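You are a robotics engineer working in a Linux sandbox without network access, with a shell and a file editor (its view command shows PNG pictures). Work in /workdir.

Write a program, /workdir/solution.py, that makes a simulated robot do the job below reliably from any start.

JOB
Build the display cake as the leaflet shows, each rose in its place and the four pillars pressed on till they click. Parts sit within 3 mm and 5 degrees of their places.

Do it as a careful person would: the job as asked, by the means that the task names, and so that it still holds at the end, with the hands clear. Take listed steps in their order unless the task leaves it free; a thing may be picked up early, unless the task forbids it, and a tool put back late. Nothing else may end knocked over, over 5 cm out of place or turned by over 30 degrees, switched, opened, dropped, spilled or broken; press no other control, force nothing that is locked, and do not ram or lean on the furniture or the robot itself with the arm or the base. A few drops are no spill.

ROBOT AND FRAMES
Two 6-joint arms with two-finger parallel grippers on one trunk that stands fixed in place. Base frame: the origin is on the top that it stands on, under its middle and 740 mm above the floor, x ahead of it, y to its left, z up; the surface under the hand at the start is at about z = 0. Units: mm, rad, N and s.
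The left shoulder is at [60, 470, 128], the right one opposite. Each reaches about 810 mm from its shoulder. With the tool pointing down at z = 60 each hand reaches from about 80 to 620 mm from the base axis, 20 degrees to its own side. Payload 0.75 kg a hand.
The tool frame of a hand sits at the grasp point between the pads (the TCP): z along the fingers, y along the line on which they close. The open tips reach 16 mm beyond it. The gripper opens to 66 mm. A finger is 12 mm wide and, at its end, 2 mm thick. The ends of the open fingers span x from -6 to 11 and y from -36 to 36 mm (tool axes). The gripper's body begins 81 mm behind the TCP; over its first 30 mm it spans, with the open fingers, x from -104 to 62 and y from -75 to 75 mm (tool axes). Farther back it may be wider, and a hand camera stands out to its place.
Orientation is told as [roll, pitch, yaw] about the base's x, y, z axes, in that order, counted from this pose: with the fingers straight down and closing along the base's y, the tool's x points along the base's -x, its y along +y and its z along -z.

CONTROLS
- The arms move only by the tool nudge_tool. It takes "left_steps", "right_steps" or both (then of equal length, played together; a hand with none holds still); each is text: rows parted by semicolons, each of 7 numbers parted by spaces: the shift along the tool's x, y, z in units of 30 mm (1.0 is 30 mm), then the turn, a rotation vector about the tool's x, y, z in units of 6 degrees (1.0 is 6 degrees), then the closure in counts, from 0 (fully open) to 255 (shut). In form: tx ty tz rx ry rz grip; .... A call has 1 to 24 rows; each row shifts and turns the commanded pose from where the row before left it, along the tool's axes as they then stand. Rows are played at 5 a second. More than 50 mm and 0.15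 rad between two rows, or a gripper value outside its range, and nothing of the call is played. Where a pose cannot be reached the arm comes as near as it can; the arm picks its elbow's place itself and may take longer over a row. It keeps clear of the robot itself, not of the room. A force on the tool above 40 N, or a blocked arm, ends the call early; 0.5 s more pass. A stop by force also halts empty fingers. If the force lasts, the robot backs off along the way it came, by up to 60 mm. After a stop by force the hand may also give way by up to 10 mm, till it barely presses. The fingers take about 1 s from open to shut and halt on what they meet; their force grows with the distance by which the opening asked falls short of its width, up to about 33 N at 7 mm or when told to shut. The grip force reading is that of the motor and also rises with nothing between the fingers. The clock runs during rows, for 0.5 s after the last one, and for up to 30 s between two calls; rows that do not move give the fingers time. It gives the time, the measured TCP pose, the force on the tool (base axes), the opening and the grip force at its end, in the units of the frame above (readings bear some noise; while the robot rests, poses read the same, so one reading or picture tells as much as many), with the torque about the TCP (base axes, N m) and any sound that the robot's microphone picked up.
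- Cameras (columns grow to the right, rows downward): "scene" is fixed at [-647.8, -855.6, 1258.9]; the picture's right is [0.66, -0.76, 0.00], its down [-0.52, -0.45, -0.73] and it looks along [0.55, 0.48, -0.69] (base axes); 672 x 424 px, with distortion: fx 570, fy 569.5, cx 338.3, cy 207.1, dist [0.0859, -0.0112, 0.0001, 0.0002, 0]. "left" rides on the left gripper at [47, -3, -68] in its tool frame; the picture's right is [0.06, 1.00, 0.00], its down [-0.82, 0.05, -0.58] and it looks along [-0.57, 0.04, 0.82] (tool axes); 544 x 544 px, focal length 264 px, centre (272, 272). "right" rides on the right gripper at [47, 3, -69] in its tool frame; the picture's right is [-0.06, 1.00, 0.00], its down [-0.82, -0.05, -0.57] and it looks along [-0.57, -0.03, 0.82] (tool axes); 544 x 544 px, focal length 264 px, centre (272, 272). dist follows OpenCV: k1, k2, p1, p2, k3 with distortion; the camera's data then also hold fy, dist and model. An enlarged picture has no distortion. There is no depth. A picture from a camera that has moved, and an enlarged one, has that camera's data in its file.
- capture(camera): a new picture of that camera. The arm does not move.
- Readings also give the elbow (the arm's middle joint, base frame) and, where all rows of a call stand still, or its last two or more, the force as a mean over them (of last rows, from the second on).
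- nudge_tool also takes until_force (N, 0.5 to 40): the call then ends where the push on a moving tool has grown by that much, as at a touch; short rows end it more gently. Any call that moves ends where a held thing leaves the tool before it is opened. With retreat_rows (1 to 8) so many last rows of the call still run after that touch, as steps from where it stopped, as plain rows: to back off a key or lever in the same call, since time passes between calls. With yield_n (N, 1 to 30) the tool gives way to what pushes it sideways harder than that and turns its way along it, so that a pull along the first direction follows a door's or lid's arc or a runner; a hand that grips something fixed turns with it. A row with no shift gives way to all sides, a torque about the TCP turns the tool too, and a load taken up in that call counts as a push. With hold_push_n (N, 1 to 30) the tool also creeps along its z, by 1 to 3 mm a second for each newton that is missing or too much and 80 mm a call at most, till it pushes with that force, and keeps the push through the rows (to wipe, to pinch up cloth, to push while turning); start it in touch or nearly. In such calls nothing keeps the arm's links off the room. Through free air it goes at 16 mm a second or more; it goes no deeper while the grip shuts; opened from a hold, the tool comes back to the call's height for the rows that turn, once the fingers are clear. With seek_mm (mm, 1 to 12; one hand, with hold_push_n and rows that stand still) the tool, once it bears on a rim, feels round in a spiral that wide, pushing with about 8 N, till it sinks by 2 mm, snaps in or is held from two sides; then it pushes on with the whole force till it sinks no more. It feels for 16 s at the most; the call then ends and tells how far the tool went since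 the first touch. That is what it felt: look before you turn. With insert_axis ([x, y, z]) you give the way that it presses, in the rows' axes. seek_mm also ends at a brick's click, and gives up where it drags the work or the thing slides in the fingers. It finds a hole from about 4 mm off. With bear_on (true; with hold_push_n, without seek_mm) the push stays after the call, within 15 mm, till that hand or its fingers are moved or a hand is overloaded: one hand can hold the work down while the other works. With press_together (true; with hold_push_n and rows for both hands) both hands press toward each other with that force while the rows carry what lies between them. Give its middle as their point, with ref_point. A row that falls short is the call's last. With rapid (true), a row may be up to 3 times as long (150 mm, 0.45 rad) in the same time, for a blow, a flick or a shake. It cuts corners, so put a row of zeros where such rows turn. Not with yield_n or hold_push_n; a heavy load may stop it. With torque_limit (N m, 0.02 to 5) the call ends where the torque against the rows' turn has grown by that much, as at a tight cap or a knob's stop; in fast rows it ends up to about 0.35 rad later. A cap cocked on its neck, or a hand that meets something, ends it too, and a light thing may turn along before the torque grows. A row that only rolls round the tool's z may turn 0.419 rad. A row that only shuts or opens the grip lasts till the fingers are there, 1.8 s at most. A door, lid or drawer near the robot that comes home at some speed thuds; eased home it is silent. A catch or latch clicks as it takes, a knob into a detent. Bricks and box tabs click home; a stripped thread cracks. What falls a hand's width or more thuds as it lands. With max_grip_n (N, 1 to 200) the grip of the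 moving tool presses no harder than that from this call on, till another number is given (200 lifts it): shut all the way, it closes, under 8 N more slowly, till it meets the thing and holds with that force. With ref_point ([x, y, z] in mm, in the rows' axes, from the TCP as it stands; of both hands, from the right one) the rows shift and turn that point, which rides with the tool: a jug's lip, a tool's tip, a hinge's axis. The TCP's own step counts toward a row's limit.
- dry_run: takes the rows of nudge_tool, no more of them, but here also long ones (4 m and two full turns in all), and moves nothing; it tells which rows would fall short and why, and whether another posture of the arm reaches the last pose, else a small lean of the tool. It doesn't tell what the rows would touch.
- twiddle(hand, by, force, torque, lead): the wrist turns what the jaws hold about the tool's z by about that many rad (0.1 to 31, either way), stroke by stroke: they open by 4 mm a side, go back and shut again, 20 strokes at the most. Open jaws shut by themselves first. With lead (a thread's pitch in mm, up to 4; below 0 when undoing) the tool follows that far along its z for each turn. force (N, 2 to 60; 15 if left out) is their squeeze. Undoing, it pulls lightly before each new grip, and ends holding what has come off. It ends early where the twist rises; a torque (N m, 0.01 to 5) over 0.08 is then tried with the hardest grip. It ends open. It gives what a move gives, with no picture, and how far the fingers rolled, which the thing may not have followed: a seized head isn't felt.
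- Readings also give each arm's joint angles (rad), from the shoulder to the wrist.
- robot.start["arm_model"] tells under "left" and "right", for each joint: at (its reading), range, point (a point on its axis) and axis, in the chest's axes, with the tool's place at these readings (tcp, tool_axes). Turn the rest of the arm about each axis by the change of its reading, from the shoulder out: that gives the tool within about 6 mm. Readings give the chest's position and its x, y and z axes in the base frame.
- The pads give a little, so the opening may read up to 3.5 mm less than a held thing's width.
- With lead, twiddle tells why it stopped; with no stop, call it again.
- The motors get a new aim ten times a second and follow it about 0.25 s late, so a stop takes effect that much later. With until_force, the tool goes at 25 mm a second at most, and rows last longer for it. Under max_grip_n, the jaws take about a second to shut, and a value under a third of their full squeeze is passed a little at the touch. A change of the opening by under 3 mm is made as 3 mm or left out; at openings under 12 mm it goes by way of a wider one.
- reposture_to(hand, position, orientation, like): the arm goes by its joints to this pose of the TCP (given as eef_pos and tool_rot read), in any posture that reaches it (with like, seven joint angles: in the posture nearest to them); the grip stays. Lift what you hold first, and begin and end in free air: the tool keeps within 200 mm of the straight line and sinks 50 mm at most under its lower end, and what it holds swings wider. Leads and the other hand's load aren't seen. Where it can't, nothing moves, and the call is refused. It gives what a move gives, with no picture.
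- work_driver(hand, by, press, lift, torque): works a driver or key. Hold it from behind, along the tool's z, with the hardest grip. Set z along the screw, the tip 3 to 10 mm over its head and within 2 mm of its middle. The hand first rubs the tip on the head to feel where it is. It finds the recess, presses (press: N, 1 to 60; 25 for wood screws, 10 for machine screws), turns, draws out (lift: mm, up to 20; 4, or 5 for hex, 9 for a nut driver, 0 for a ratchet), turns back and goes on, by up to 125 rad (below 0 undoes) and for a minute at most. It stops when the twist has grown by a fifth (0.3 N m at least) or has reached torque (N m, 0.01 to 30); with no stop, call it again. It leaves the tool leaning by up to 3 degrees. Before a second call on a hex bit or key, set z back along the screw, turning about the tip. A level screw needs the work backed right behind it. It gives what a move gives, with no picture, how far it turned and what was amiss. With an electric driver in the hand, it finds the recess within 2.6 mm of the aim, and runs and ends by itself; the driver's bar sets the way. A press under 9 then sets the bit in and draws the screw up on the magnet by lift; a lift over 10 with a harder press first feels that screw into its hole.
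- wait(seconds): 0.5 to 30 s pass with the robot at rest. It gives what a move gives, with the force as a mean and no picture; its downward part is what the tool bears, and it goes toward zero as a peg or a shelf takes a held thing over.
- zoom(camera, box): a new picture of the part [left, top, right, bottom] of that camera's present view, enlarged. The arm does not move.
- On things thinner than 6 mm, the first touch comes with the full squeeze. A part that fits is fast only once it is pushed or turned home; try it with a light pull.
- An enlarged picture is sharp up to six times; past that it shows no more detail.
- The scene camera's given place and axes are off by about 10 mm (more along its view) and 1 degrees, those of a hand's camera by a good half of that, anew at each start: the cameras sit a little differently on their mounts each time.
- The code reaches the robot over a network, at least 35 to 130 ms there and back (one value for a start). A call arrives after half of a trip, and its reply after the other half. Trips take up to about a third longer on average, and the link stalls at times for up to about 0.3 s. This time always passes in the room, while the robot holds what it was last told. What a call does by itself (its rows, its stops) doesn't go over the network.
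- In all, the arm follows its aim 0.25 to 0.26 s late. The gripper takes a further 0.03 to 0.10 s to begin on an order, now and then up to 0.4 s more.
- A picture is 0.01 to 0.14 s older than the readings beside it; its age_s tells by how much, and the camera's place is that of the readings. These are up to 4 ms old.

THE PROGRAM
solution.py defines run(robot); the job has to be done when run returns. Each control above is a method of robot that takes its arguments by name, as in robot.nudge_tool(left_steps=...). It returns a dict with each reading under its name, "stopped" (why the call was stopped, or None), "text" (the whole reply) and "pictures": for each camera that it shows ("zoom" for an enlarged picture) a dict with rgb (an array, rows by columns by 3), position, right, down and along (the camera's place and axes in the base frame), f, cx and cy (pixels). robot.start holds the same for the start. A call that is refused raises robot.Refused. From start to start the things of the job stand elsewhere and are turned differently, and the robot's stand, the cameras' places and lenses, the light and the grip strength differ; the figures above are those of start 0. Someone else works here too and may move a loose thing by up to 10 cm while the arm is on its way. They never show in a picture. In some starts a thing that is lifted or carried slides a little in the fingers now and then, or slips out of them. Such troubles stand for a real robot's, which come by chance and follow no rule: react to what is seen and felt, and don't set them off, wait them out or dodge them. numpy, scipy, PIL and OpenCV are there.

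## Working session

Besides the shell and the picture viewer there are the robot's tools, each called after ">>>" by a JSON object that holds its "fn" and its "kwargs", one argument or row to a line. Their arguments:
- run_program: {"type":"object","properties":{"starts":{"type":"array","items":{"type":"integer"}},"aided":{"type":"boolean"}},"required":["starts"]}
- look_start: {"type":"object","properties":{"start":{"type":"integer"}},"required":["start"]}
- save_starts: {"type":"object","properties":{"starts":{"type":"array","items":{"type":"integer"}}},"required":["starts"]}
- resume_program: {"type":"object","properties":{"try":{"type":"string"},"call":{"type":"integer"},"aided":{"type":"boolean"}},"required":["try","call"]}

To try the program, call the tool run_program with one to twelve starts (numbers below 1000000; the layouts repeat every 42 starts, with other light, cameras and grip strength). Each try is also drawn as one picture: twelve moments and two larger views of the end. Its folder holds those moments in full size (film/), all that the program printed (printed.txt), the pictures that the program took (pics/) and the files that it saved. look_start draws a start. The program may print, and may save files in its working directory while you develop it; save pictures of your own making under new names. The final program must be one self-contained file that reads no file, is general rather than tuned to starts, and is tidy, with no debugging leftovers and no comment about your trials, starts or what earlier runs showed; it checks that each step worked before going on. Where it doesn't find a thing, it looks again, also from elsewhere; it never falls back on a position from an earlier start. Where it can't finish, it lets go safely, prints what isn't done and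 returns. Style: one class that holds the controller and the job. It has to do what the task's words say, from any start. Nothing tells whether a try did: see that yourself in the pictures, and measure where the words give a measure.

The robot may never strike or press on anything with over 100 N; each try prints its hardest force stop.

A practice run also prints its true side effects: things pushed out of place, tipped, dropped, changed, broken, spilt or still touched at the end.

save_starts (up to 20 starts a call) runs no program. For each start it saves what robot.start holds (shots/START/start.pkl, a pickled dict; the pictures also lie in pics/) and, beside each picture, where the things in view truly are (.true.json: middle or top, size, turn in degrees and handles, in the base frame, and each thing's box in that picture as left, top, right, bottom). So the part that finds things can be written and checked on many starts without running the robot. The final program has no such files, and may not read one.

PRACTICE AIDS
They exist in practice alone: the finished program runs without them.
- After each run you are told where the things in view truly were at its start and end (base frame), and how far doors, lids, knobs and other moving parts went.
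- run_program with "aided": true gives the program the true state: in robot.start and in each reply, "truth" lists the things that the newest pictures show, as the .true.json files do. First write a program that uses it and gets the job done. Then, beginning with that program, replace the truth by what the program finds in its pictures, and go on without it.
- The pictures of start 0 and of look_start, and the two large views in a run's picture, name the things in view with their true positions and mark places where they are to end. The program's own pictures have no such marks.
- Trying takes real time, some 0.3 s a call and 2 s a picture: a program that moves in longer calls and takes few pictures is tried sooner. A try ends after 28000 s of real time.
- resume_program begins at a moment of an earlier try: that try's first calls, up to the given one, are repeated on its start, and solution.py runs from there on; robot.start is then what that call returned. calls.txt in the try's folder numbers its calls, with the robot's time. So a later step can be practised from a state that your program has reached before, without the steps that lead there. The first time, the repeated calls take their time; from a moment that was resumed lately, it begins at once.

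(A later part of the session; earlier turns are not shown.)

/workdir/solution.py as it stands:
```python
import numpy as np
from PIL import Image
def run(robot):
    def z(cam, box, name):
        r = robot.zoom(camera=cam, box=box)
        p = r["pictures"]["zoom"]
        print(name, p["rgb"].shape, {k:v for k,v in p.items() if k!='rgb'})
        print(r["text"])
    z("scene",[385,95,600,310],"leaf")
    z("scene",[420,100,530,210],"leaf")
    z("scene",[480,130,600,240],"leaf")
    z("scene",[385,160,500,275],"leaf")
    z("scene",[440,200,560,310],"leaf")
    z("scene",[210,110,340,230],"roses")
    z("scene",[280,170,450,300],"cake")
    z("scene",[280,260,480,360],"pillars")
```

>>> {"fn": "run_program", "kwargs": {
  "starts": [1]
}}

```text
start 1: the program ran to its end; ended at 1 s after 8 calls; force stops 0; side effects: none; picture: runs/003_start1/film.png
truly, at the start (base frame, mm): bottom tier middle [350.0, -50.0, 49.0], turned -90.0 degrees; red paste rose middle [488.0, 269.0, 18.0], turned -63.0 degrees; pink paste rose middle [169.0, 143.0, 18.0], turned 45.0 degrees; yellow paste rose middle [394.0, 309.0, 18.0], turned -60.0 degrees; white paste rose middle [572.0, 100.0, 18.0], turned -11.0 degrees; upper plate middle [422.0, -259.0, 17.0], turned -90.0 degrees; top tier middle [440.0, 158.0, 24.0], turned -85.0 degrees; heart topper middle [390.0, 400.0, 31.0], turned 144.0 degrees; cake pillar middle [160.0, -191.0, 11.0], turned -5.0 degrees; cake pillar middle [294.0, -335.0, 11.0], turned 45.0 degrees; cake pillar middle [281.0, -262.0, 11.0], turned 15.0 degrees; cake pillar middle [361.0, -449.0, 11.0], turned 50.0 degrees; flower block middle [320.0, 225.0, 12.0], turned -90.0 degrees; display cake leaflet middle [608.0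, -287.0, 133.0], turned -89.0 degrees
truly, at the end (base frame, mm): bottom tier middle [350.0, -50.0, 49.0], turned -90.0 degrees; red paste rose middle [488.0, 269.0, 18.0], turned -63.0 degrees; pink paste rose middle [169.0, 143.0, 18.0], turned 45.0 degrees; yellow paste rose middle [394.0, 309.0, 18.0], turned -60.0 degrees; white paste rose middle [572.0, 100.0, 18.0], turned -11.0 degrees; upper plate middle [422.0, -259.0, 17.0], turned -90.0 degrees; top tier middle [440.0, 158.0, 24.0], turned -85.0 degrees; heart topper middle [390.0, 400.0, 31.0], turned 144.0 degrees; cake pillar middle [160.0, -191.0, 11.0], turned -5.0 degrees; cake pillar middle [294.0, -335.0, 11.0], turned 45.0 degrees; cake pillar middle [281.0, -262.0, 11.0], turned 15.0 degrees; cake pillar middle [361.0, -449.0, 11.0], turned 50.0 degrees; flower block middle [320.0, 225.0, 12.0], turned -90.0 degrees; display cake leaflet middle [608.0, -287.0, 133.0], turned -89.0 degrees
leaf (422, 672, 3) {'position': array([-236.9, -780. , 1079.8]), 'right': array([ 0.7637, -0.6456,  0.    ]), 'down': array([-0.4725, -0.559 , -0.6814]), 'along': array([ 0.4399,  0.5203, -0.732 ]), 'f': 1122.7, 'cx': 36.8, 'cy': 220.1, 'age_s': 0.043}
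1.97 times; it has an f, cx and cy of its own
leaf (422, 672, 3) {'position': array([-236.9, -780. , 1079.8]), 'right': array([ 0.7637, -0.6456,  0.    ]), 'down': array([-0.4725, -0.559 , -0.6814]), 'along': array([ 0.4399,  0.5203, -0.732 ]), 'f': 2198.5, 'cx': -187.1, 'cy': 411.3, 'age_s': 0.033}
3.86 times; it has an f, cx and cy of its own
leaf (422, 672, 3) {'position': array([-236.9, -780. , 1079.8]), 'right': array([ 0.7637, -0.6456,  0.    ]), 'down': array([-0.4725, -0.559 , -0.6814]), 'along': array([ 0.4399,  0.5203, -0.732 ]), 'f': 2200.2, 'cx': -432.1, 'cy': 295.8, 'age_s': 0.037}
3.86 times; it has an f, cx and cy of its own
leaf (422, 672, 3) {'position': array([-236.9, -780. , 1079.8]), 'right': array([ 0.7637, -0.6456,  0.    ]), 'down': array([-0.4725, -0.559 , -0.6814]), 'along': array([ 0.4399,  0.5203, -0.732 ]), 'f': 2095.3, 'cx': -44.9, 'cy': 172.9, 'age_s': 0.017}
3.68 times; it has an f, cx and cy of its own
leaf (422, 672, 3) {'position': array([-236.9, -780. , 1079.8]), 'right': array([ 0.7637, -0.6456,  0.    ]), 'down': array([-0.4725, -0.559 , -0.6814]), 'along': array([ 0.4399,  0.5203, -0.732 ]), 'f': 2198.5, 'cx': -281.3, 'cy': 27.3, 'age_s': 0.04}
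3.86 times; it has an f, cx and cy of its own
roses (422, 672, 3) {'position': array([-236.9, -780. , 1079.8]), 'right': array([ 0.7637, -0.6456,  0.    ]), 'down': array([-0.4725, -0.559 , -0.6814]), 'along': array([ 0.4399,  0.5203, -0.732 ]), 'f': 2009.5, 'cx': 558.1, 'cy': 341.7, 'age_s': 0.044}
3.53 times; it has an f, cx and cy of its own
cake (422, 672, 3) {'position': array([-236.9, -780. , 1079.8]), 'right': array([ 0.7637, -0.6456,  0.    ]), 'down': array([-0.4725, -0.559 , -0.6814]), 'along': array([ 0.4399,  0.5203, -0.732 ]), 'f': 1854.0, 'cx': 249.7, 'cy': 120.6, 'age_s': 0.024}
3.25 times; it has an f, cx and cy of its own
pillars (422, 672, 3) {'position': array([-236.9, -780. , 1079.8]), 'right': array([ 0.7637, -0.6456,  0.    ]), 'down': array([-0.4725, -0.559 , -0.6814]), 'along': array([ 0.4399,  0.5203, -0.732 ]), 'f': 1924.7, 'cx': 196.4, 'cy': -134.4, 'age_s': 0.048}
3.38 times; it has an f, cx and cy of its own
```

```bash
cd /workdir; ls runs/003_start1 runs/003_start1/pics; cat runs/003_start1/calls.txt
```

```text
runs/003_start1:
calls.txt
film
film.png
pics
printed.txt
solution.py

runs/003_start1/pics:
000_left.json
000_left.png
000_right.json
000_right.png
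000_scene.json
000_scene.png
001_zoom.json
001_zoom.png
002_zoom.json
002_zoom.png
003_zoom.json
003_zoom.png
004_zoom.json
004_zoom.png
005_zoom.json
005_zoom.png
006_zoom.json
006_zoom.png
007_zoom.json
007_zoom.png
008_zoom.json
008_zoom.png
1 0.1 s zoom
2 0.1 s zoom
3 0.2 s zoom
4 0.3 s zoom
5 0.4 s zoom
6 0.5 s zoom
7 0.5 s zoom
8 0.6 s zoom
```

View /workdir/runs/003_start1/film.png

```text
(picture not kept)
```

View /workdir/runs/003_start1/pics/001_zoom.png

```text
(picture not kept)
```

View /workdir/runs/003_start1/pics/003_zoom.png

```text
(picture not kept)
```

View /workdir/runs/003_start1/pics/006_zoom.png

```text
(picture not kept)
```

View /workdir/runs/003_start1/pics/008_zoom.png

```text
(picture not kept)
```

```bash
mkdir -p /workdir/dev; cd /workdir; cat > dev/lib0.py <<'EOF'
import numpy as np, pickle, time
from scipy.spatial.transform import Rotation as Rot
R0 = np.diag([-1.0, 1.0, -1.0])
def rpy2R(r): return Rot.from_euler('xyz', r).as_matrix() @ R0
def R2rpy(R): return Rot.from_matrix(R @ R0).as_euler('xyz')
def rv(v): return Rot.from_rotvec(v).as_matrix()
def lg(R): return Rot.from_matrix(R).as_rotvec()
def Rz(a): return rv([0,0,a])
def toolR(az, tilt):
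    """az: azimuth of tool -x (camera looks there); tilt>0: tool z leans toward az"""
    return Rz(np.radians(az)) @ rv([0,-np.radians(tilt),0]) @ R0
class Ctl:
    def __init__(s, robot):
        s.r = robot; s.last = robot.start; s.log=[]
        s.cmd = {h: s.pose(h) for h in ('left','right')}
        s.grip = {'left':0,'right':0}
    def pose(s,h):
        return np.array(s.last[h+'_eef_pos'],float), rpy2R(s.last[h+'_tool_rot'])
    def rows(s,h,p,R,step=30,astep=0.12,n=None):
        p0,R0_ = s.cmd[h]
        w = lg(R0_.T@R)
        if n is None: n = max(1,int(np.ceil(max(np.linalg.norm(p-p0)/step, np.linalg.norm(w)/astep))))
        out=[]
        for i in range(n):
            Ri = R0_@rv(w*i/n)
            out.append(list(Ri.T@(p-p0)/n/30)+list(np.degrees(w/n)/6)+[s.grip[h]])
        return out
    def play(s,h,rows,**kw):
        for i in range(0,len(rows),24):
            t='; '.join(' '.join('%.4f'%v for v in r[:6])+' %d'%r[6] for r in rows[i:i+24])
            s.last = s.r.nudge_tool(**{h+'_steps':t},**kw)
            if s.last['stopped']: print('STOPPED',s.last['stopped']); break
        return s.last
    def move(s,h,p,R,step=30,astep=0.12,n=None,**kw):
        p=np.array(p,float)
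        s.play(h,s.rows(h,p,R,step,astep,n),**kw)
        s.cmd[h]=(p,R)
        s.show(h)
        return s.last
    def show(s,h):
        p,R=s.pose(h); pc,Rc=s.cmd[h]
        print(h,'t',s.last['clock'],'cmd',np.round(pc,1),'err',np.round(p-pc,1),np.round(np.degrees(lg(R@Rc.T)),2),'F',s.last[h+'_contact_force'],'q',s.last[h+'_joint angles'],'open',s.last[h+'_opening'],list(s.last.get('pictures',{}).keys()))
EOF
cat > dev/e1.py <<'EOF'
def run(robot):
    import os
    print(os.getcwd(), os.path.exists('/workdir/dev/lib0.py'))
    c=Ctl(robot)
    h='right'
    p,R=c.cmd[h]
    c.move(h,p,R)
    print(c.last['text']); print(c.last.keys())
    c.move(h,p,R)
    c.move(h,p,R)
    c.move(h,[280,-290,300],toolR(0,20))
    print(c.last['text'])
    p,R=c.cmd[h]
    c.move(h,p,R)
    c.move(h,p,R)
    for i in range(6): c.move(h,p+[0,i+1,0],R)
    for i in range(6): c.move(h,p+[0,6,i+1],R)
    for i in range(6): c.move(h,p+[0,6,5-i],R)
    c.move(h,[340,-290,230],toolR(0,55))
    robot.capture(camera='right')
    robot.zoom(camera='right',box=[130,100,410,380])
    c.move('left',[330,60,260],toolR(-90,35))
    robot.capture(camera='left')
    robot.capture(camera='scene')
EOF
cat dev/lib0.py dev/e1.py > solution.py
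```

```text
(no output)
```

>>> {"fn": "run_program", "kwargs": {
  "starts": [1],
  "aided": true
}}

```text
start 1: the program ran to its end; ended at 25 s after 30 calls; force stops 0; side effects: none; picture: runs/004_start1/film.png
truly, at the start (base frame, mm): bottom tier middle [350.0, -50.0, 49.0], turned -90.0 degrees; red paste rose middle [488.0, 269.0, 18.0], turned -63.0 degrees; pink paste rose middle [169.0, 143.0, 18.0], turned 45.0 degrees; yellow paste rose middle [394.0, 309.0, 18.0], turned -60.0 degrees; white paste rose middle [572.0, 100.0, 18.0], turned -11.0 degrees; upper plate middle [422.0, -259.0, 17.0], turned -90.0 degrees; top tier middle [440.0, 158.0, 24.0], turned -85.0 degrees; heart topper middle [390.0, 400.0, 31.0], turned 144.0 degrees; cake pillar middle [160.0, -191.0, 11.0], turned -5.0 degrees; cake pillar middle [294.0, -335.0, 11.0], turned 45.0 degrees; cake pillar middle [281.0, -262.0, 11.0], turned 15.0 degrees; cake pillar middle [361.0, -449.0, 11.0], turned 50.0 degrees; flower block middle [320.0, 225.0, 12.0], turned -90.0 degrees; display cake leaflet middle [608.0, -287.0, 133.0], turned -89.0 degrees
truly, at the end (base frame, mm): bottom tier middle [350.0, -50.0, 49.0], turned -90.0 degrees; red paste rose middle [488.0, 269.0, 18.0], turned -63.0 degrees; pink paste rose middle [169.0, 143.0, 18.0], turned 45.0 degrees; yellow paste rose middle [394.0, 309.0, 18.0], turned -60.0 degrees; white paste rose middle [572.0, 100.0, 18.0], turned -11.0 degrees; upper plate middle [422.0, -259.0, 17.0], turned -90.0 degrees; top tier middle [440.0, 158.0, 24.0], turned -85.0 degrees; heart topper middle [390.0, 400.0, 31.0], turned 144.0 degrees; cake pillar middle [160.0, -191.0, 11.0], turned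 -5.0 degrees; cake pillar middle [294.0, -335.0, 11.0], turned 45.0 degrees; cake pillar middle [281.0, -262.0, 11.0], turned 15.0 degrees; cake pillar middle [361.0, -449.0, 11.0], turned 50.0 degrees; display cake leaflet middle [608.0, -287.0, 133.0], turned -89.0 degrees; flower block middle [320.0, 225.0, 12.0], turned -90.0 degrees
 [-1.7 -3.1  0.5] [0.38 0.18 0.25] F [-0.5, -1.6, -0.5] q [0.876, -0.389, 0.0, 1.759, -0.258, 1.541, 0.85] open 65.9 []
right t 10.4 cmd [ 280. -284.  300.] err [-2.1 -2.9  0.1] [0.38 0.18 0.25] F [-0.7, -0.5, -0.1] q [0.88, -0.387, 0.0, 1.759, -0.258, 1.541, 0.855] open 65.9 []
right t 11.2 cmd [ 280. -284.  301.] err [-2.1 -2.8 -0.8] [0.38 0.18 0.25] F [-1.9, -2.7, -2.4] q [0.88, -0.387, 0.0, 1.758, -0.258, 1.541, 0.855] open 65.9 []
right t 12.0 cmd [ 280. -284.  302.] err [-1.7 -2.8 -0.8] [0.48 0.12 0.18] F [-2.1, -3.1, -4.1] q [0.88, -0.387, 0.0, 1.754, -0.26, 1.543, 0.855] open 65.9 []
right t 12.8 cmd [ 280. -284.  303.] err [-1.5 -2.2 -1. ] [0.48 0.12 0.18] F [-1.5, -2.2, -3.3] q [0.88, -0.384, 0.0, 1.749, -0.26, 1.546, 0.853] open 65.9 []
right t 13.5 cmd [ 280. -284.  304.] err [-1.8 -2.5 -0.9] [0.48 0.12 0.06] F [-0.9, -2.2, -3.2] q [0.88, -0.384, 0.0, 1.745, -0.26, 1.548, 0.855] open 65.9 []
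right t 14.3 cmd [ 280. -284.  305.] err [-1.4 -2.1 -0.7] [0.54 0.12 0.08] F [-2.0, -2.2, -3.7] q [0.88, -0.382, 0.0, 1.74, -0.26, 1.552, 0.853] open 65.9 []
right t 15.1 cmd [ 280. -284.  306.] err [-1.6 -2.3 -0.3] [0.54 0.12 0.02] F [-1.2, -2.1, -3.0] q [0.88, -0.382, 0.0, 1.735, -0.26, 1.557, 0.853] open 65.9 []
right t 15.9 cmd [ 280. -284.  305.] err [-1.6 -2.3  0.8] [0.54 0.12 0.02] F [-0.5, -1.0, -1.7] q [0.88, -0.382, 0.0, 1.735, -0.26, 1.557, 0.853] open 65.9 []
right t 16.7 cmd [ 280. -284.  304.] err [-1.5 -2.2  1.9] [0.59 0.   0.04] F [0.9, 0.4, 1.4] q [0.88, -0.382, 0.0, 1.735, -0.26, 1.555, 0.855] open 65.9 []
right t 17.4 cmd [ 280. -284.  303.] err [-1.2 -1.7  2.7] [ 0.65 -0.11  0.06] F [0.9, 0.9, 2.3] q [0.88, -0.382, 0.0, 1.735, -0.26, 1.552, 0.855] open 65.9 []
right t 18.2 cmd [ 280. -284.  302.] err [-1.2 -1.7  3.6] [ 0.65 -0.11  0.06] F [-0.5, 0.9, 1.7] q [0.88, -0.382, 0.0, 1.737, -0.26, 1.552, 0.855] open 65.9 []
right t 19.0 cmd [ 280. -284.  301.] err [-0.6 -1.2  3.8] [ 0.75 -0.11  0.16] F [0.4, 0.7, 2.0] q [0.88, -0.382, 0.0, 1.738, -0.26, 1.548, 0.853] open 65.9 []
right t 19.8 cmd [ 280. -284.  300.] err [-0.9 -1.2  2.6] [0.54 0.   0.2 ] F [0.9, 1.0, 2.1] q [0.88, -0.382, 0.0, 1.745, -0.26, 1.545, 0.855] open 65.9 []
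right t 21.6 cmd [ 340. -290.  230.] err [ 0.2 -2.3  4.7] [ 0.99 -0.02 -0.71] F [1.1, 0.7, 0.0] q [0.99, -0.454, 0.0, 2.276, -0.995, 0.955, 1.466] open 65.9 []
left t 25.1 cmd [330.  60. 260.] err [-0.9  1.6  4.2] [-0.41 -0.65 -0.01] F [0.7, -0.9, 2.0] q [0.831, 0.126, 0.0, 1.414, 0.435, 1.152, -0.834] open 65.9 []
```

```bash
cd /workdir; head -60 runs/004_start1/printed.txt | cut -c1-400; ls runs/004_start1/pics
```

```text
/workdir/runs/004_start1 True
right t 0.8 cmd [ 328.4 -129.2  243. ] err [-0.2 -0.2  0.1] [-0.    0.11 -0.  ] F [-1.8, -2.2, -2.3] q [0.902, 0.279, 0.0, 1.148, 0.0, 1.731, 0.899] open 65.9 []
clock: 0.8
left_eef_pos: [270.6, 100.1, 289.9]
left_tool_rot: [0.014, 0.009, -0.005]
left_contact_force: [0.7, 0.0, -0.5]
left_mean force: [-0.37, 0.01, 0.49]
left_moment: [0.06, 0.0, 0.01]
left_opening: 65.9
left_gripper_force: 0.1
left_joint angles: [1.054, 0.291, 0.0, 0.97, 0.002, 1.895, 1.047]
left_elbow: [130.9, 345.9, 398.0]
right_eef_pos: [328.2, -129.4, 243.1]
right_tool_rot: [-0.012, 0.01, 0.004]
right_contact_force: [-1.8, -2.2, -2.3]
right_mean force: [-1.38, -1.76, -1.81]
right_moment: [0.14, -0.08, 0.01]
right_opening: 65.9
right_gripper_force: 0.0
right_joint angles: [0.902, 0.279, 0.0, 1.148, 0.0, 1.731, 0.899]
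right_elbow: [147.3, -359.9, 400.1]
right joints allow a turn about the tool's z of: [2.094, -3.84]
chest position: [-0.2, 0.0, 127.9]
chest axes: [[1.0, 0.0, 0.0], [0.0, 1.0, 0.0], [0.0, 0.0, 1.0]]
dict_keys(['stopped', 'text', 'clock', 'left_eef_pos', 'left_tool_rot', 'left_contact_force', 'left_mean force', 'left_moment', 'left_opening', 'left_gripper_force', 'left_joint angles', 'left_elbow', 'right_eef_pos', 'right_tool_rot', 'right_contact_force', 'right_mean force', 'right_moment', 'right_opening', 'right_gripper_force', 'right_joint angles', 'right_elbow', "right joints allow a turn a
right t 1.6 cmd [ 328.4 -129.2  243. ] err [-0.1 -0.2  0.1] [-0.    0.11 -0.  ] F [-2.3, -1.6, -1.9] q [0.902, 0.279, 0.0, 1.148, 0.0, 1.731, 0.899] open 65.9 []
right t 2.4 cmd [ 328.4 -129.2  243. ] err [-0.1 -0.2  0.2] [-0.    0.11 -0.  ] F [-1.2, -1.7, -0.7] q [0.902, 0.279, 0.0, 1.147, 0.0, 1.731, 0.899] open 65.9 []
right t 4.1 cmd [ 280. -290.  300.] err [-1.2  0.9  0.7] [0.49 0.4  0.06] F [0.8, 2.4, 3.1] q [0.867, -0.389, 0.0, 1.756, -0.253, 1.545, 0.845] open 65.9 []
clock: 4.1
left_eef_pos: [270.6, 100.1, 289.8]
left_tool_rot: [0.014, 0.009, -0.005]
left_contact_force: [0.1, 0.4, 0.3]
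left_moment: [0.03, -0.02, 0.02]
left_opening: 65.9
left_gripper_force: 0.0
left_joint angles: [1.054, 0.291, 0.0, 0.97, 0.002, 1.895, 1.047]
left_elbow: [130.9, 345.9, 398.0]
right_eef_pos: [278.8, -289.1, 300.7]
right_tool_rot: [0.009, -0.342, -0.002]
right_contact_force: [0.8, 2.4, 3.1]
right_moment: [-0.07, 0.13, 0.01]
right_opening: 65.9
right_gripper_force: 0.0
right_joint angles: [0.867, -0.389, 0.0, 1.756, -0.253, 1.545, 0.845]
right_elbow: [22.1, -515.0, 427.9]
right joints allow a turn about the tool's z of: [2.094, -3.84]
chest position: [-0.2, 0.0, 127.9]
chest axes: [[1.0, 0.0, 0.0], [0.0, 1.0, 0.0], [0.0, 0.0, 1.0]]
right t 4.9 cmd [ 280. -290.  300.] err [-1.2  0.5  0.2] [0.38 0.29 0.14] F [2.1, 2.0, 2.1] q [0.867, -0.391, 0.0, 1.758, -0.255, 1.543, 0.843] open 65.9 []
right t 5.7 cmd [ 280. -290.  300.] err [-1.1  0.4  0.4] [0.38 0.29 0.14] F [1.6, 2.0, 2.3] q [0.867, -0.391, 0.0, 1.759, -0.255, 1.543, 0.843] open 65.9 []
right t 6.5 cmd [ 280. -289.  300.] err [-1.1 -0.7  0.4] [0.38 0.29 0.14] F [1.0, 0.5, 1.0] q [0.867, -0.391, 0.0, 1.759, -0.255, 1.543, 0.843] open 65.9 []
right t 7.3 cmd [ 280. -288.  300.] err [-1.2 -1.5  0.4] [0.27 0.29 0.21] F [0.1, -0.2, 0.3] q [0.869, -0.391, 0.0, 1.759, -0.257, 1.543, 0.843] open 65.9 []
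right t 8.1 cmd [ 280. -287.  300.] err [-1.3 -2.4  0.5] [0.27 0.29 0.21] F [0.1, 0.3, 0.7] q [0.869, -0.391, 0.0, 1.759, -0.257, 1.543, 0.843] open 65.9 []
right t 8.8 cmd [ 280. -286.  300.] err [-1.3 -3.2  0.5] [0.27 0.18 0.21] F [-1.6, -1.3, -1.0] q [0.871, -0.391, 0.0, 1.759, -0.257, 1.543, 0.845] open 65.9 []
right t 9.6 cmd [ 280. -285.  300.] err [-1.7 -3.1  0.5] [0.38 0.18 0.25] F [-0.5, -1.6, -0.5] q [0.876, -0.389, 0.0, 1.759, -0.258, 1.541, 0.85] open 65.9 []
right t 10.4 cmd [ 280. -284.  300.] err [-2.1 -2.9  0.1] [0.38 0.18 0.25] F [-0.7, -0.5, -0.1] q [0.88, -0.387, 0.0, 1.759, -0.258, 1.541, 0.855] open 65.9 []
right t 11.2 cmd [ 280. -284.  301.] err [-2.1 -2.8 -0.8] [0.38 0.18 0.25] F [-1.9, -2.7, -2.4] q [0.88, -0.387, 0.0, 1.758, -0.258, 1.541, 0.855] open 65.9 []
right t 12.0 cmd [ 280. -284.  302.] err [-1.7 -2.8 -0.8] [0.48 0.12 0.18] F [-2.1, -3.1, -4.1] q [0.88, -0.387, 0.0, 1.754, -0.26, 1.543, 0.855] open 65.9 []
right t 12.8 cmd [ 280. -284.  303.] err [-1.5 -2.2 -1. ] [0.48 0.12 0.18] F [-1.5, -2.2, -3.3] q [0.88, -0.384, 0.0, 1.749, -0.26, 1.546, 0.853] open 65.9 []
right t 13.5 cmd [ 280. -284.  304.] err [-1.8 -2.5 -0.9] [0.48 0.12 0.06] F [-0.9, -2.2, -3.2] q [0.88, -0.384, 0.0, 1.745, -0.26, 1.548, 0.855] open 65.9 []
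000_left.json
000_left.png
000_right.json
000_right.png
000_scene.json
000_scene.png
029_right.json
029_right.png
030_zoom.json
030_zoom.png
033_left.json
033_left.png
034_scene.json
034_scene.png
```

View /workdir/runs/004_start1/pics/029_right.png

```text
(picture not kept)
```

View /workdir/runs/004_start1/pics/033_left.png

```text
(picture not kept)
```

View /workdir/runs/004_start1/pics/034_scene.png

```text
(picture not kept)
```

View /workdir/runs/004_start1/pics/030_zoom.png

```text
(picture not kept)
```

```bash
cd /workdir; mkdir -p v; python3 - <<'EOF'
from PIL import Image, ImageDraw
import pickle
ims=[]
for s in range(20):
    d=pickle.load(open(f'shots/{s}/start.pkl','rb'))
    im=Image.fromarray(d['pictures']['scene']['rgb'])
    ImageDraw.Draw(im).text((5,5),str(s),fill=(255,255,0))
    ims.append(im)
for k in range(2):
    W=Image.new('RGB',(672*3,424*3))
    for i,im in enumerate(ims[2+9*k:11+9*k]): W.paste(im,((i%3)*672,(i//3)*424))
    W.save(f'v/sheet{k}.png')
EOF
```

```text
(no output)
```

View /workdir/v/sheet0.png

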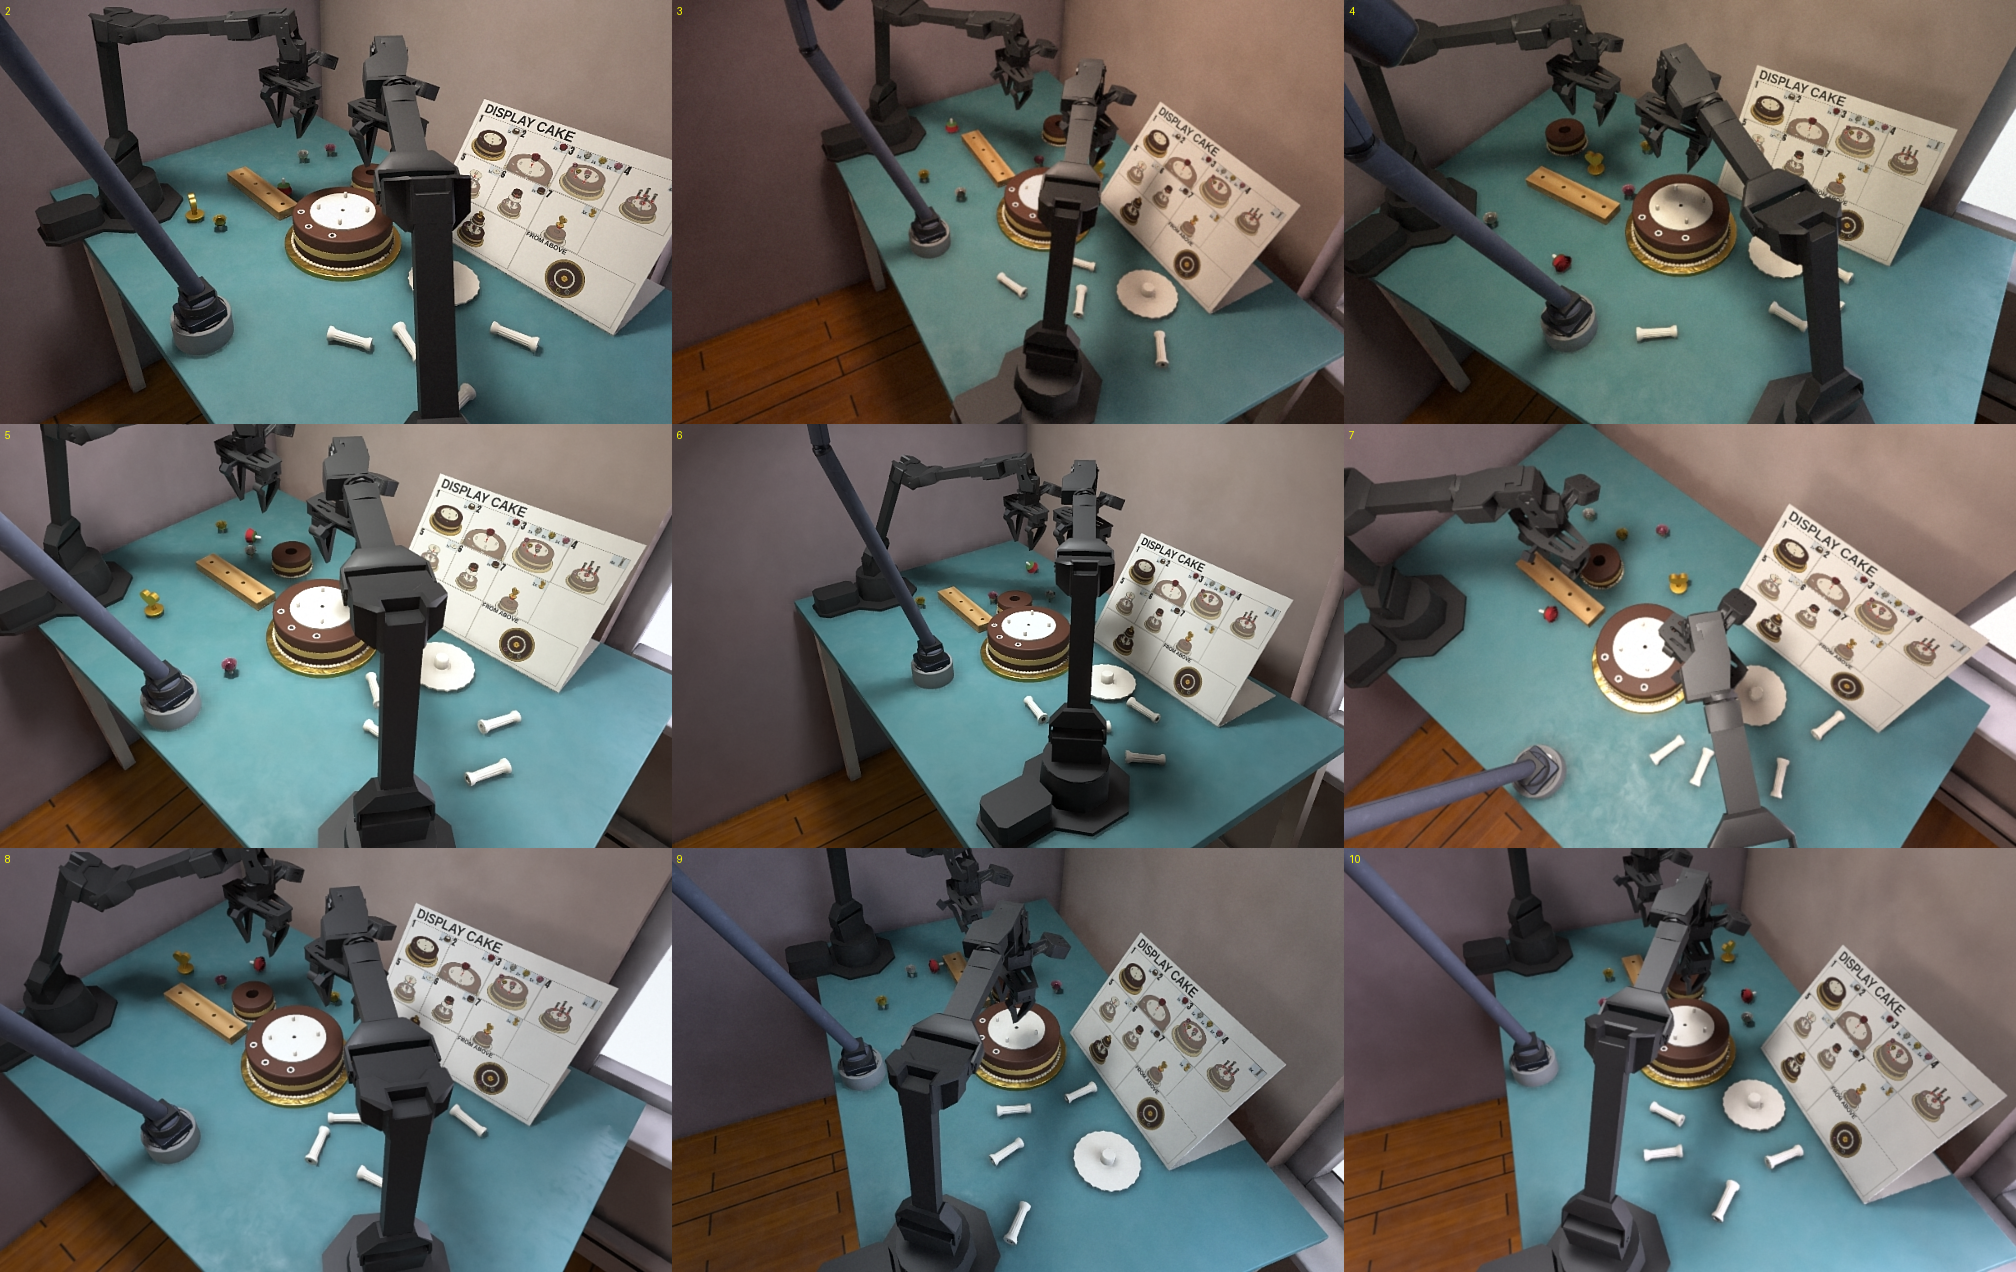

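```bash
cd /workdir; cat >> dev/lib0.py <<'EOF'
from PIL import Image
CAMP={'left':np.array([47,-3,-68.]),'right':np.array([47,3,-69.])}
def proj(p,X):
    d=np.asarray(X,float)-p['position']
    z=d@p['along']
    return np.stack([p['cx']+p['f']*(d@p['right'])/z, p['cy']+p['f']*(d@p['down'])/z],-1)
def campic(c,h):
    # camera data from the reading
    p,R=c.pose(h)
    s0=c.r.start; P0=s0['pictures'][h]; p0=np.array(s0[h+'_eef_pos']); R00=rpy2R(s0[h+'_tool_rot'])
    T=R@R00.T
    return dict(position=p+T@(P0['position']-p0),right=T@P0['right'],down=T@P0['down'],along=T@P0['along'],f=P0['f'],cx=P0['cx'],cy=P0['cy'])
def zoomat(c,h,X,size,name,flip=True):
    P=campic(c,h); u=proj(P,X); z=(np.asarray(X)-P['position'])@P['along']
    r=max(size/2*P['f']/z,45)
    box=[int(max(0,u[0]-r)),int(max(0,u[1]-r)),int(min(544,u[0]+r)),int(min(544,u[1]+r))]
    try: rep=c.r.zoom(camera=h,box=box)
    except c.r.Refused as e:
        print('refused',box,e); return
    p=rep['pictures']['zoom']
    Image.fromarray(p['rgb'][::-1,::-1] if flip else p['rgb']).save(name+'.png')
    pickle.dump(rep,open(name+'.pkl','wb'))
    return p
def truth(c,name):
    return [t for t in c.r.start['truth'] if t['name']==name]
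EOF
cat > dev/e2.py <<'EOF'
def run(robot):
    c=Ctl(robot); c.show=lambda h:None
    h='right'
    L=np.array(truth(c,'display cake leaflet')[0]['centre'])
    o=np.array([L[0]-96.5,L[1],0]); up=np.array([134,0,265.])/297; rt=np.array([0,-1,0.]); n=np.array([-265,0,134.])/297
    pts={'p1':(-150,225),'p2':(-50,225),'p3':(50,225),'p4':(150,225),'p5':(-150,140),'p6':(-50,140),'p7':(50,140),'fin':(-100,50),'top':(100,50)}
    for k,(a,b) in pts.items():
        X=o+a*rt+b*up
        R=toolR(0,45)
        cam=X+n*200
        c.move(h,cam-R@CAMP[h],R)
        zoomat(c,h,X,115,'leaf_'+k)
EOF
cat dev/lib0.py dev/e2.py > solution.py
```

```text
(no output)
```

>>> {"fn": "run_program", "kwargs": {
  "starts": [0],
  "aided": true
}}

```text
start 0: the program ran to its end; ended at 19 s after 18 calls; force stops 0; side effects: none; picture: runs/005_start0/film.png
truly, at the start (base frame, mm): bottom tier middle [300.0, 0.0, 49.0], turned -90.0 degrees; red paste rose middle [493.0, 217.0, 18.0], turned -178.0 degrees; pink paste rose middle [93.0, 335.0, 18.0], turned 123.0 degrees; yellow paste rose middle [392.0, 319.0, 18.0], turned 120.0 degrees; white paste rose middle [113.0, 167.0, 18.0], turned 11.0 degrees; upper plate middle [375.0, -215.0, 17.0], turned -90.0 degrees; top tier middle [381.0, 208.0, 24.0], turned -85.0 degrees; heart topper middle [441.0, 396.0, 31.0], turned -65.0 degrees; cake pillar middle [118.0, -69.0, 11.0], turned 83.0 degrees; cake pillar middle [356.0, -330.0, 11.0], turned -90.0 degrees; cake pillar middle [240.0, -383.0, 11.0], turned 177.0 degrees; cake pillar middle [166.0, -287.0, 11.0], turned 112.0 degrees; flower block middle [270.0, 275.0, 12.0], turned -90.0 degrees; display cake leaflet middle [558.0, -250.0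, 133.0], turned -91.0 degrees
truly, at the end (base frame, mm): bottom tier middle [300.0, 0.0, 49.0], turned -90.0 degrees; red paste rose middle [493.0, 217.0, 18.0], turned -178.0 degrees; pink paste rose middle [93.0, 335.0, 18.0], turned 123.0 degrees; yellow paste rose middle [392.0, 319.0, 18.0], turned 120.0 degrees; white paste rose middle [113.0, 167.0, 18.0], turned 11.0 degrees; upper plate middle [375.0, -215.0, 17.0], turned -90.0 degrees; top tier middle [381.0, 208.0, 24.0], turned -85.0 degrees; heart topper middle [441.0, 396.0, 31.0], turned -65.0 degrees; cake pillar middle [118.0, -69.0, 11.0], turned 83.0 degrees; cake pillar middle [356.0, -330.0, 11.0], turned -90.0 degrees; cake pillar middle [166.0, -287.0, 11.0], turned 112.0 degrees; display cake leaflet middle [558.0, -250.0, 133.0], turned -91.0 degrees; flower block middle [270.0, 275.0, 12.0], turned -90.0 degrees
```

```bash
cd /workdir; cat > dev/sheet.py <<'EOF'
import sys
from PIL import Image, ImageDraw
def sheet(files,out,cols=3,size=None):
    ims=[Image.open(f).convert('RGB') for f in files]
    if size: ims=[im.resize((size,int(size*im.height/im.width)),Image.LANCZOS) for im in ims]
    w=max(i.width for i in ims); h=max(i.height for i in ims)
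    W=Image.new('RGB',(w*min(cols,len(ims)),h*((len(ims)+cols-1)//cols)))
    for i,(im,f) in enumerate(zip(ims,files)):
        ImageDraw.Draw(im).text((3,3),f.split('/')[-1][:-4],fill=(255,0,255))
        W.paste(im,((i%cols)*w,(i//cols)*h))
    W.save(out)
if __name__=='__main__':
    sheet(sys.argv[4:],sys.argv[1],int(sys.argv[2]),int(sys.argv[3]) or None)
EOF
python3 dev/sheet.py v/a.png 3 0 runs/005_start0/leaf_{p1,p2,p3,p4,p5,p6,p7,fin,top}.png
```

```text
(no output)
```

View /workdir/v/a.png

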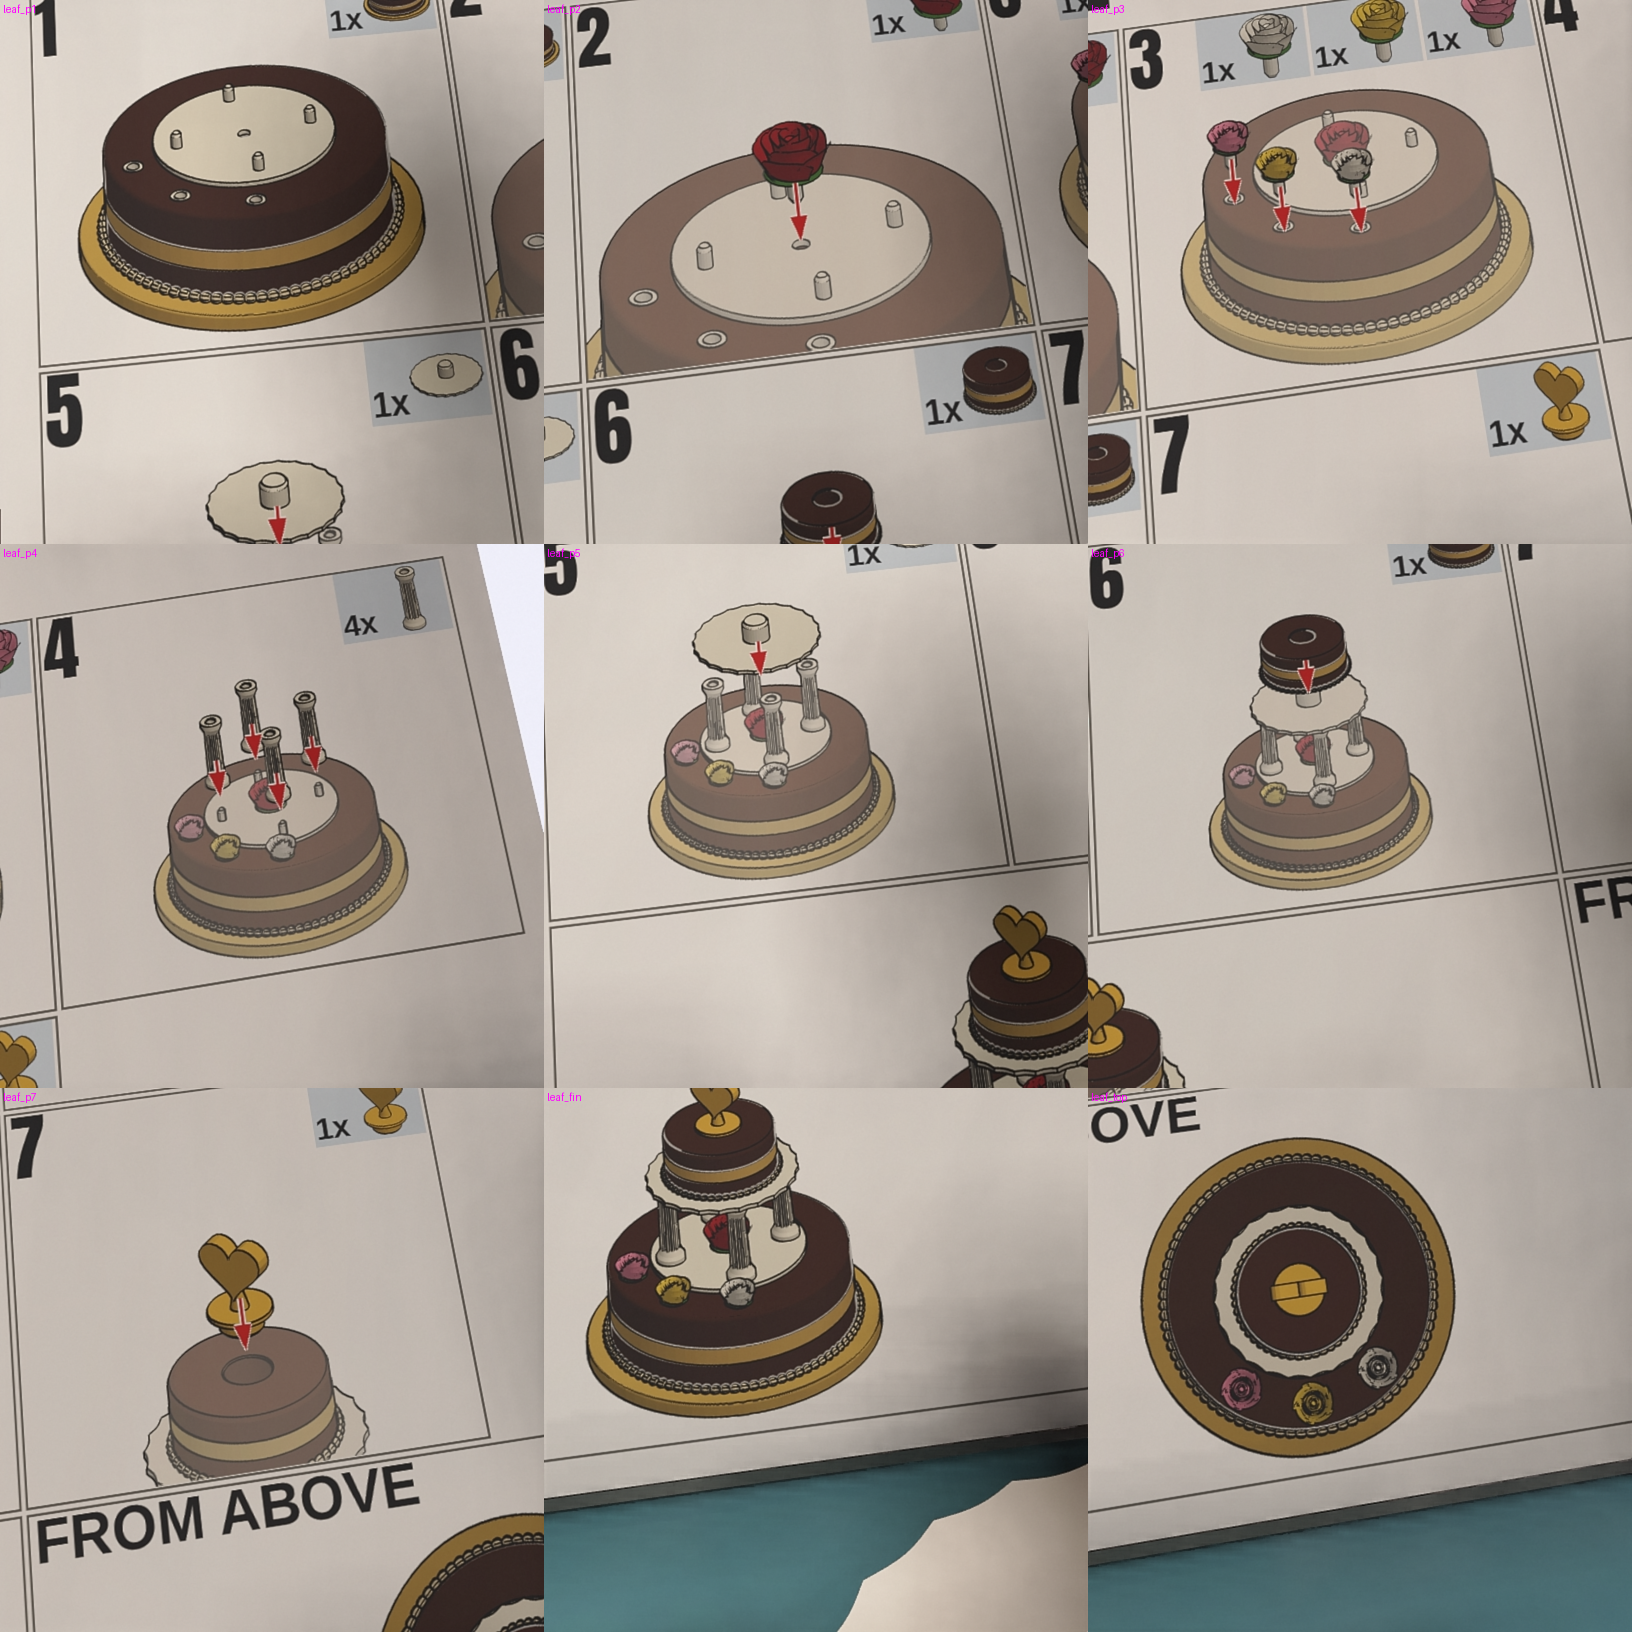

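```bash
cd /workdir; cat >> dev/lib0.py <<'EOF'
SG={'left':-1.0,'right':1.0}
SH={'left':np.array([60,470,127.9]),'right':np.array([60,-470,127.9])}
L1,A1,L2,L3=305.85,0.196,300.0,199.7
QLO=np.array([-3.054,-1.815,0.035,-3.054,-1.8326,-3.054]); QHI=np.array([3.054,1.2217,3.1067,3.054,2.199,3.054])
def Ry(a): return rv([0,a,0])
def fk(h,q):
    s=SG[h]; A=Rz(s*q[0]); e=SH[h]+A@Ry(q[1]+A1)@[0,0,L1]
    B=A@Ry(q[1]+q[2]); w=e+B@[0,0,L2]; R=B@Rz(s*q[3])@Ry(q[4])@Rz(s*q[5])
    return w+L3*R[:,2],R,e,w
def ik(h,p,R,flip=False):
    s=SG[h]; w=np.asarray(p)-L3*R[:,2]-SH[h]
    a=np.arctan2(w[1],w[0]); r=np.hypot(w[0],w[1]); d=np.linalg.norm(w)
    cg=(d*d-L1*L1-L2*L2)/(2*L1*L2)
    if abs(cg)>1: return None
    g=np.arccos(cg); t=np.arctan2(r,w[2])-np.arctan2(L2*np.sin(g),L1+L2*np.cos(g))
    q2=t-A1; q4=g+A1
    M=(Rz(a)@Ry(q2+q4)).T@R
    q6=np.arccos(np.clip(M[2,2],-1,1)); q5=np.arctan2(M[1,2],M[0,2]); q7=np.arctan2(M[2,1],-M[2,0])
    if flip: q6=-q6; q5=(q5+2*np.pi)%(2*np.pi)-np.pi; q7=(q7+2*np.pi)%(2*np.pi)-np.pi
    q=np.array([s*a,q2,q4,s*q5,q6,s*q7])
    return q if np.all(q>QLO) and np.all(q<QHI) else None
def q6of(rep,h): return np.delete(np.array(rep[h+'_joint angles']),2)
def jmove(c,h,p,R):
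    q0=ik(h,*c.cmd[h]); q1=ik(h,p,R)
    if q1 is None: print('no ik',p); return False
    pts=[fk(h,q0+(q1-q0)*t)[:2] for t in np.linspace(0,1,30)]
    L=sum(np.linalg.norm(a[0]-b[0]) for a,b in zip(pts,pts[1:])); A=sum(np.linalg.norm(lg(a[1].T@b[1])) for a,b in zip(pts,pts[1:]))
    n=int(max(L/30,A/0.11))+1; rows=[]
    for t in np.arange(1,n+1)/n:
        pp,RR=fk(h,q0+(q1-q0)*t)[:2]
        rows+=c.rows(h,pp,RR,n=1); c.cmd[h]=(pp,RR)
    c.play(h,rows); return True
def via(c,h,p,R,z=200):
    p=np.array(p,float); p0,Ra=c.cmd[h]
    if ik(h,p,R) is None or ik(h,[p[0],p[1],max(z,p[2])],R) is None: print('no ik',p); return False
    if p0[2]<z: c.move(h,[p0[0],p0[1],z],Ra)
    jmove(c,h,[p[0],p[1],max(z,p[2])],R); c.move(h,p,R); return True
def view(c,h,X,az,tilt,el,dist,size,name):
    X=np.array(X,float); R=toolR(az,tilt)
    d=Rz(np.radians(az))@[np.cos(np.radians(el)),0,-np.sin(np.radians(el))]
    p=X-dist*d-R@CAMP[h]
    if via(c,h,p,R): zoomat(c,h,X,size,name)
EOF
cat > dev/e3.py <<'EOF'
def run(robot):
    c=Ctl(robot); c.show=lambda h:None
    T=lambda n,i=0: np.array(truth(c,n)[i]['centre'])
    h='right'
    view(c,h,T('upper plate'),39,0,80,220,170,'plate_top')
    view(c,h,T('upper plate'),0,45,17,190,170,'plate_side')
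    view(c,h,[356,-330,11],90,0,85,170,110,'pil_top')
    view(c,h,[356,-330,11],0,0,85,170,110,'pil_top2')
    view(c,h,[118,-69,11],90,20,40,170,110,'pil_a')
    view(c,h,[240,-383,11],45,0,60,170,110,'pil_b')
    view(c,h,[300,0,90],60,10,85,250,280,'cake_top')
    view(c,h,[300,0,90],60,35,35,200,160,'cake_side')
    via(c,h,[250,-300,250],toolR(30,0))
    h='left'
    view(c,h,T('red paste rose'),-30,10,80,170,70,'red_top')
    view(c,h,T('red paste rose'),0,45,25,170,70,'red_side')
    view(c,h,T('yellow paste rose'),-30,0,85,170,70,'yel_top')
    view(c,h,T('yellow paste rose'),-25,40,25,150,70,'yel_side')
    view(c,h,T('heart topper'),-10,0,85,190,90,'heart_top')
    view(c,h,T('heart topper'),-10,40,20,160,90,'heart_side')
    view(c,h,T('top tier'),-40,0,88,220,130,'tier_top')
    view(c,h,T('top tier'),-40,40,30,200,130,'tier_side')
EOF
cat dev/lib0.py dev/e3.py > solution.py; python3 - <<'EOF'
import sys; sys.path.insert(0,'dev')
from lib0 import *
s=pickle.load(open('shots/0/start.pkl','rb'))
for h in ('left','right'):
    q=q6of(s,h); p,R,e,w=fk(h,q); print(p,s[h+'_eef_pos'],R2rpy(R),s[h+'_tool_rot'],ik(h,p,R)-q)
EOF
```

```text
[292.24381107 199.74417635 281.58548816] [292.2, 199.4, 281.4] [ 0.01066623  0.00663593 -0.00459081] [0.01, 0.007, -0.006] [ 0.00000000e+00  2.89698820e-16 -2.22044605e-16 -1.38777878e-17
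  0.00000000e+00 -1.11022302e-16]
[280.34406674 -71.22089631 273.70199734] [279.9, -71.1, 273.2] [-0.01346347  0.00749164  0.00294957] [-0.016, 0.007, 0.003] [-2.22044605e-16 -1.11022302e-16 -2.22044605e-16  4.51314355e-19
  4.44089210e-16  0.00000000e+00]
```

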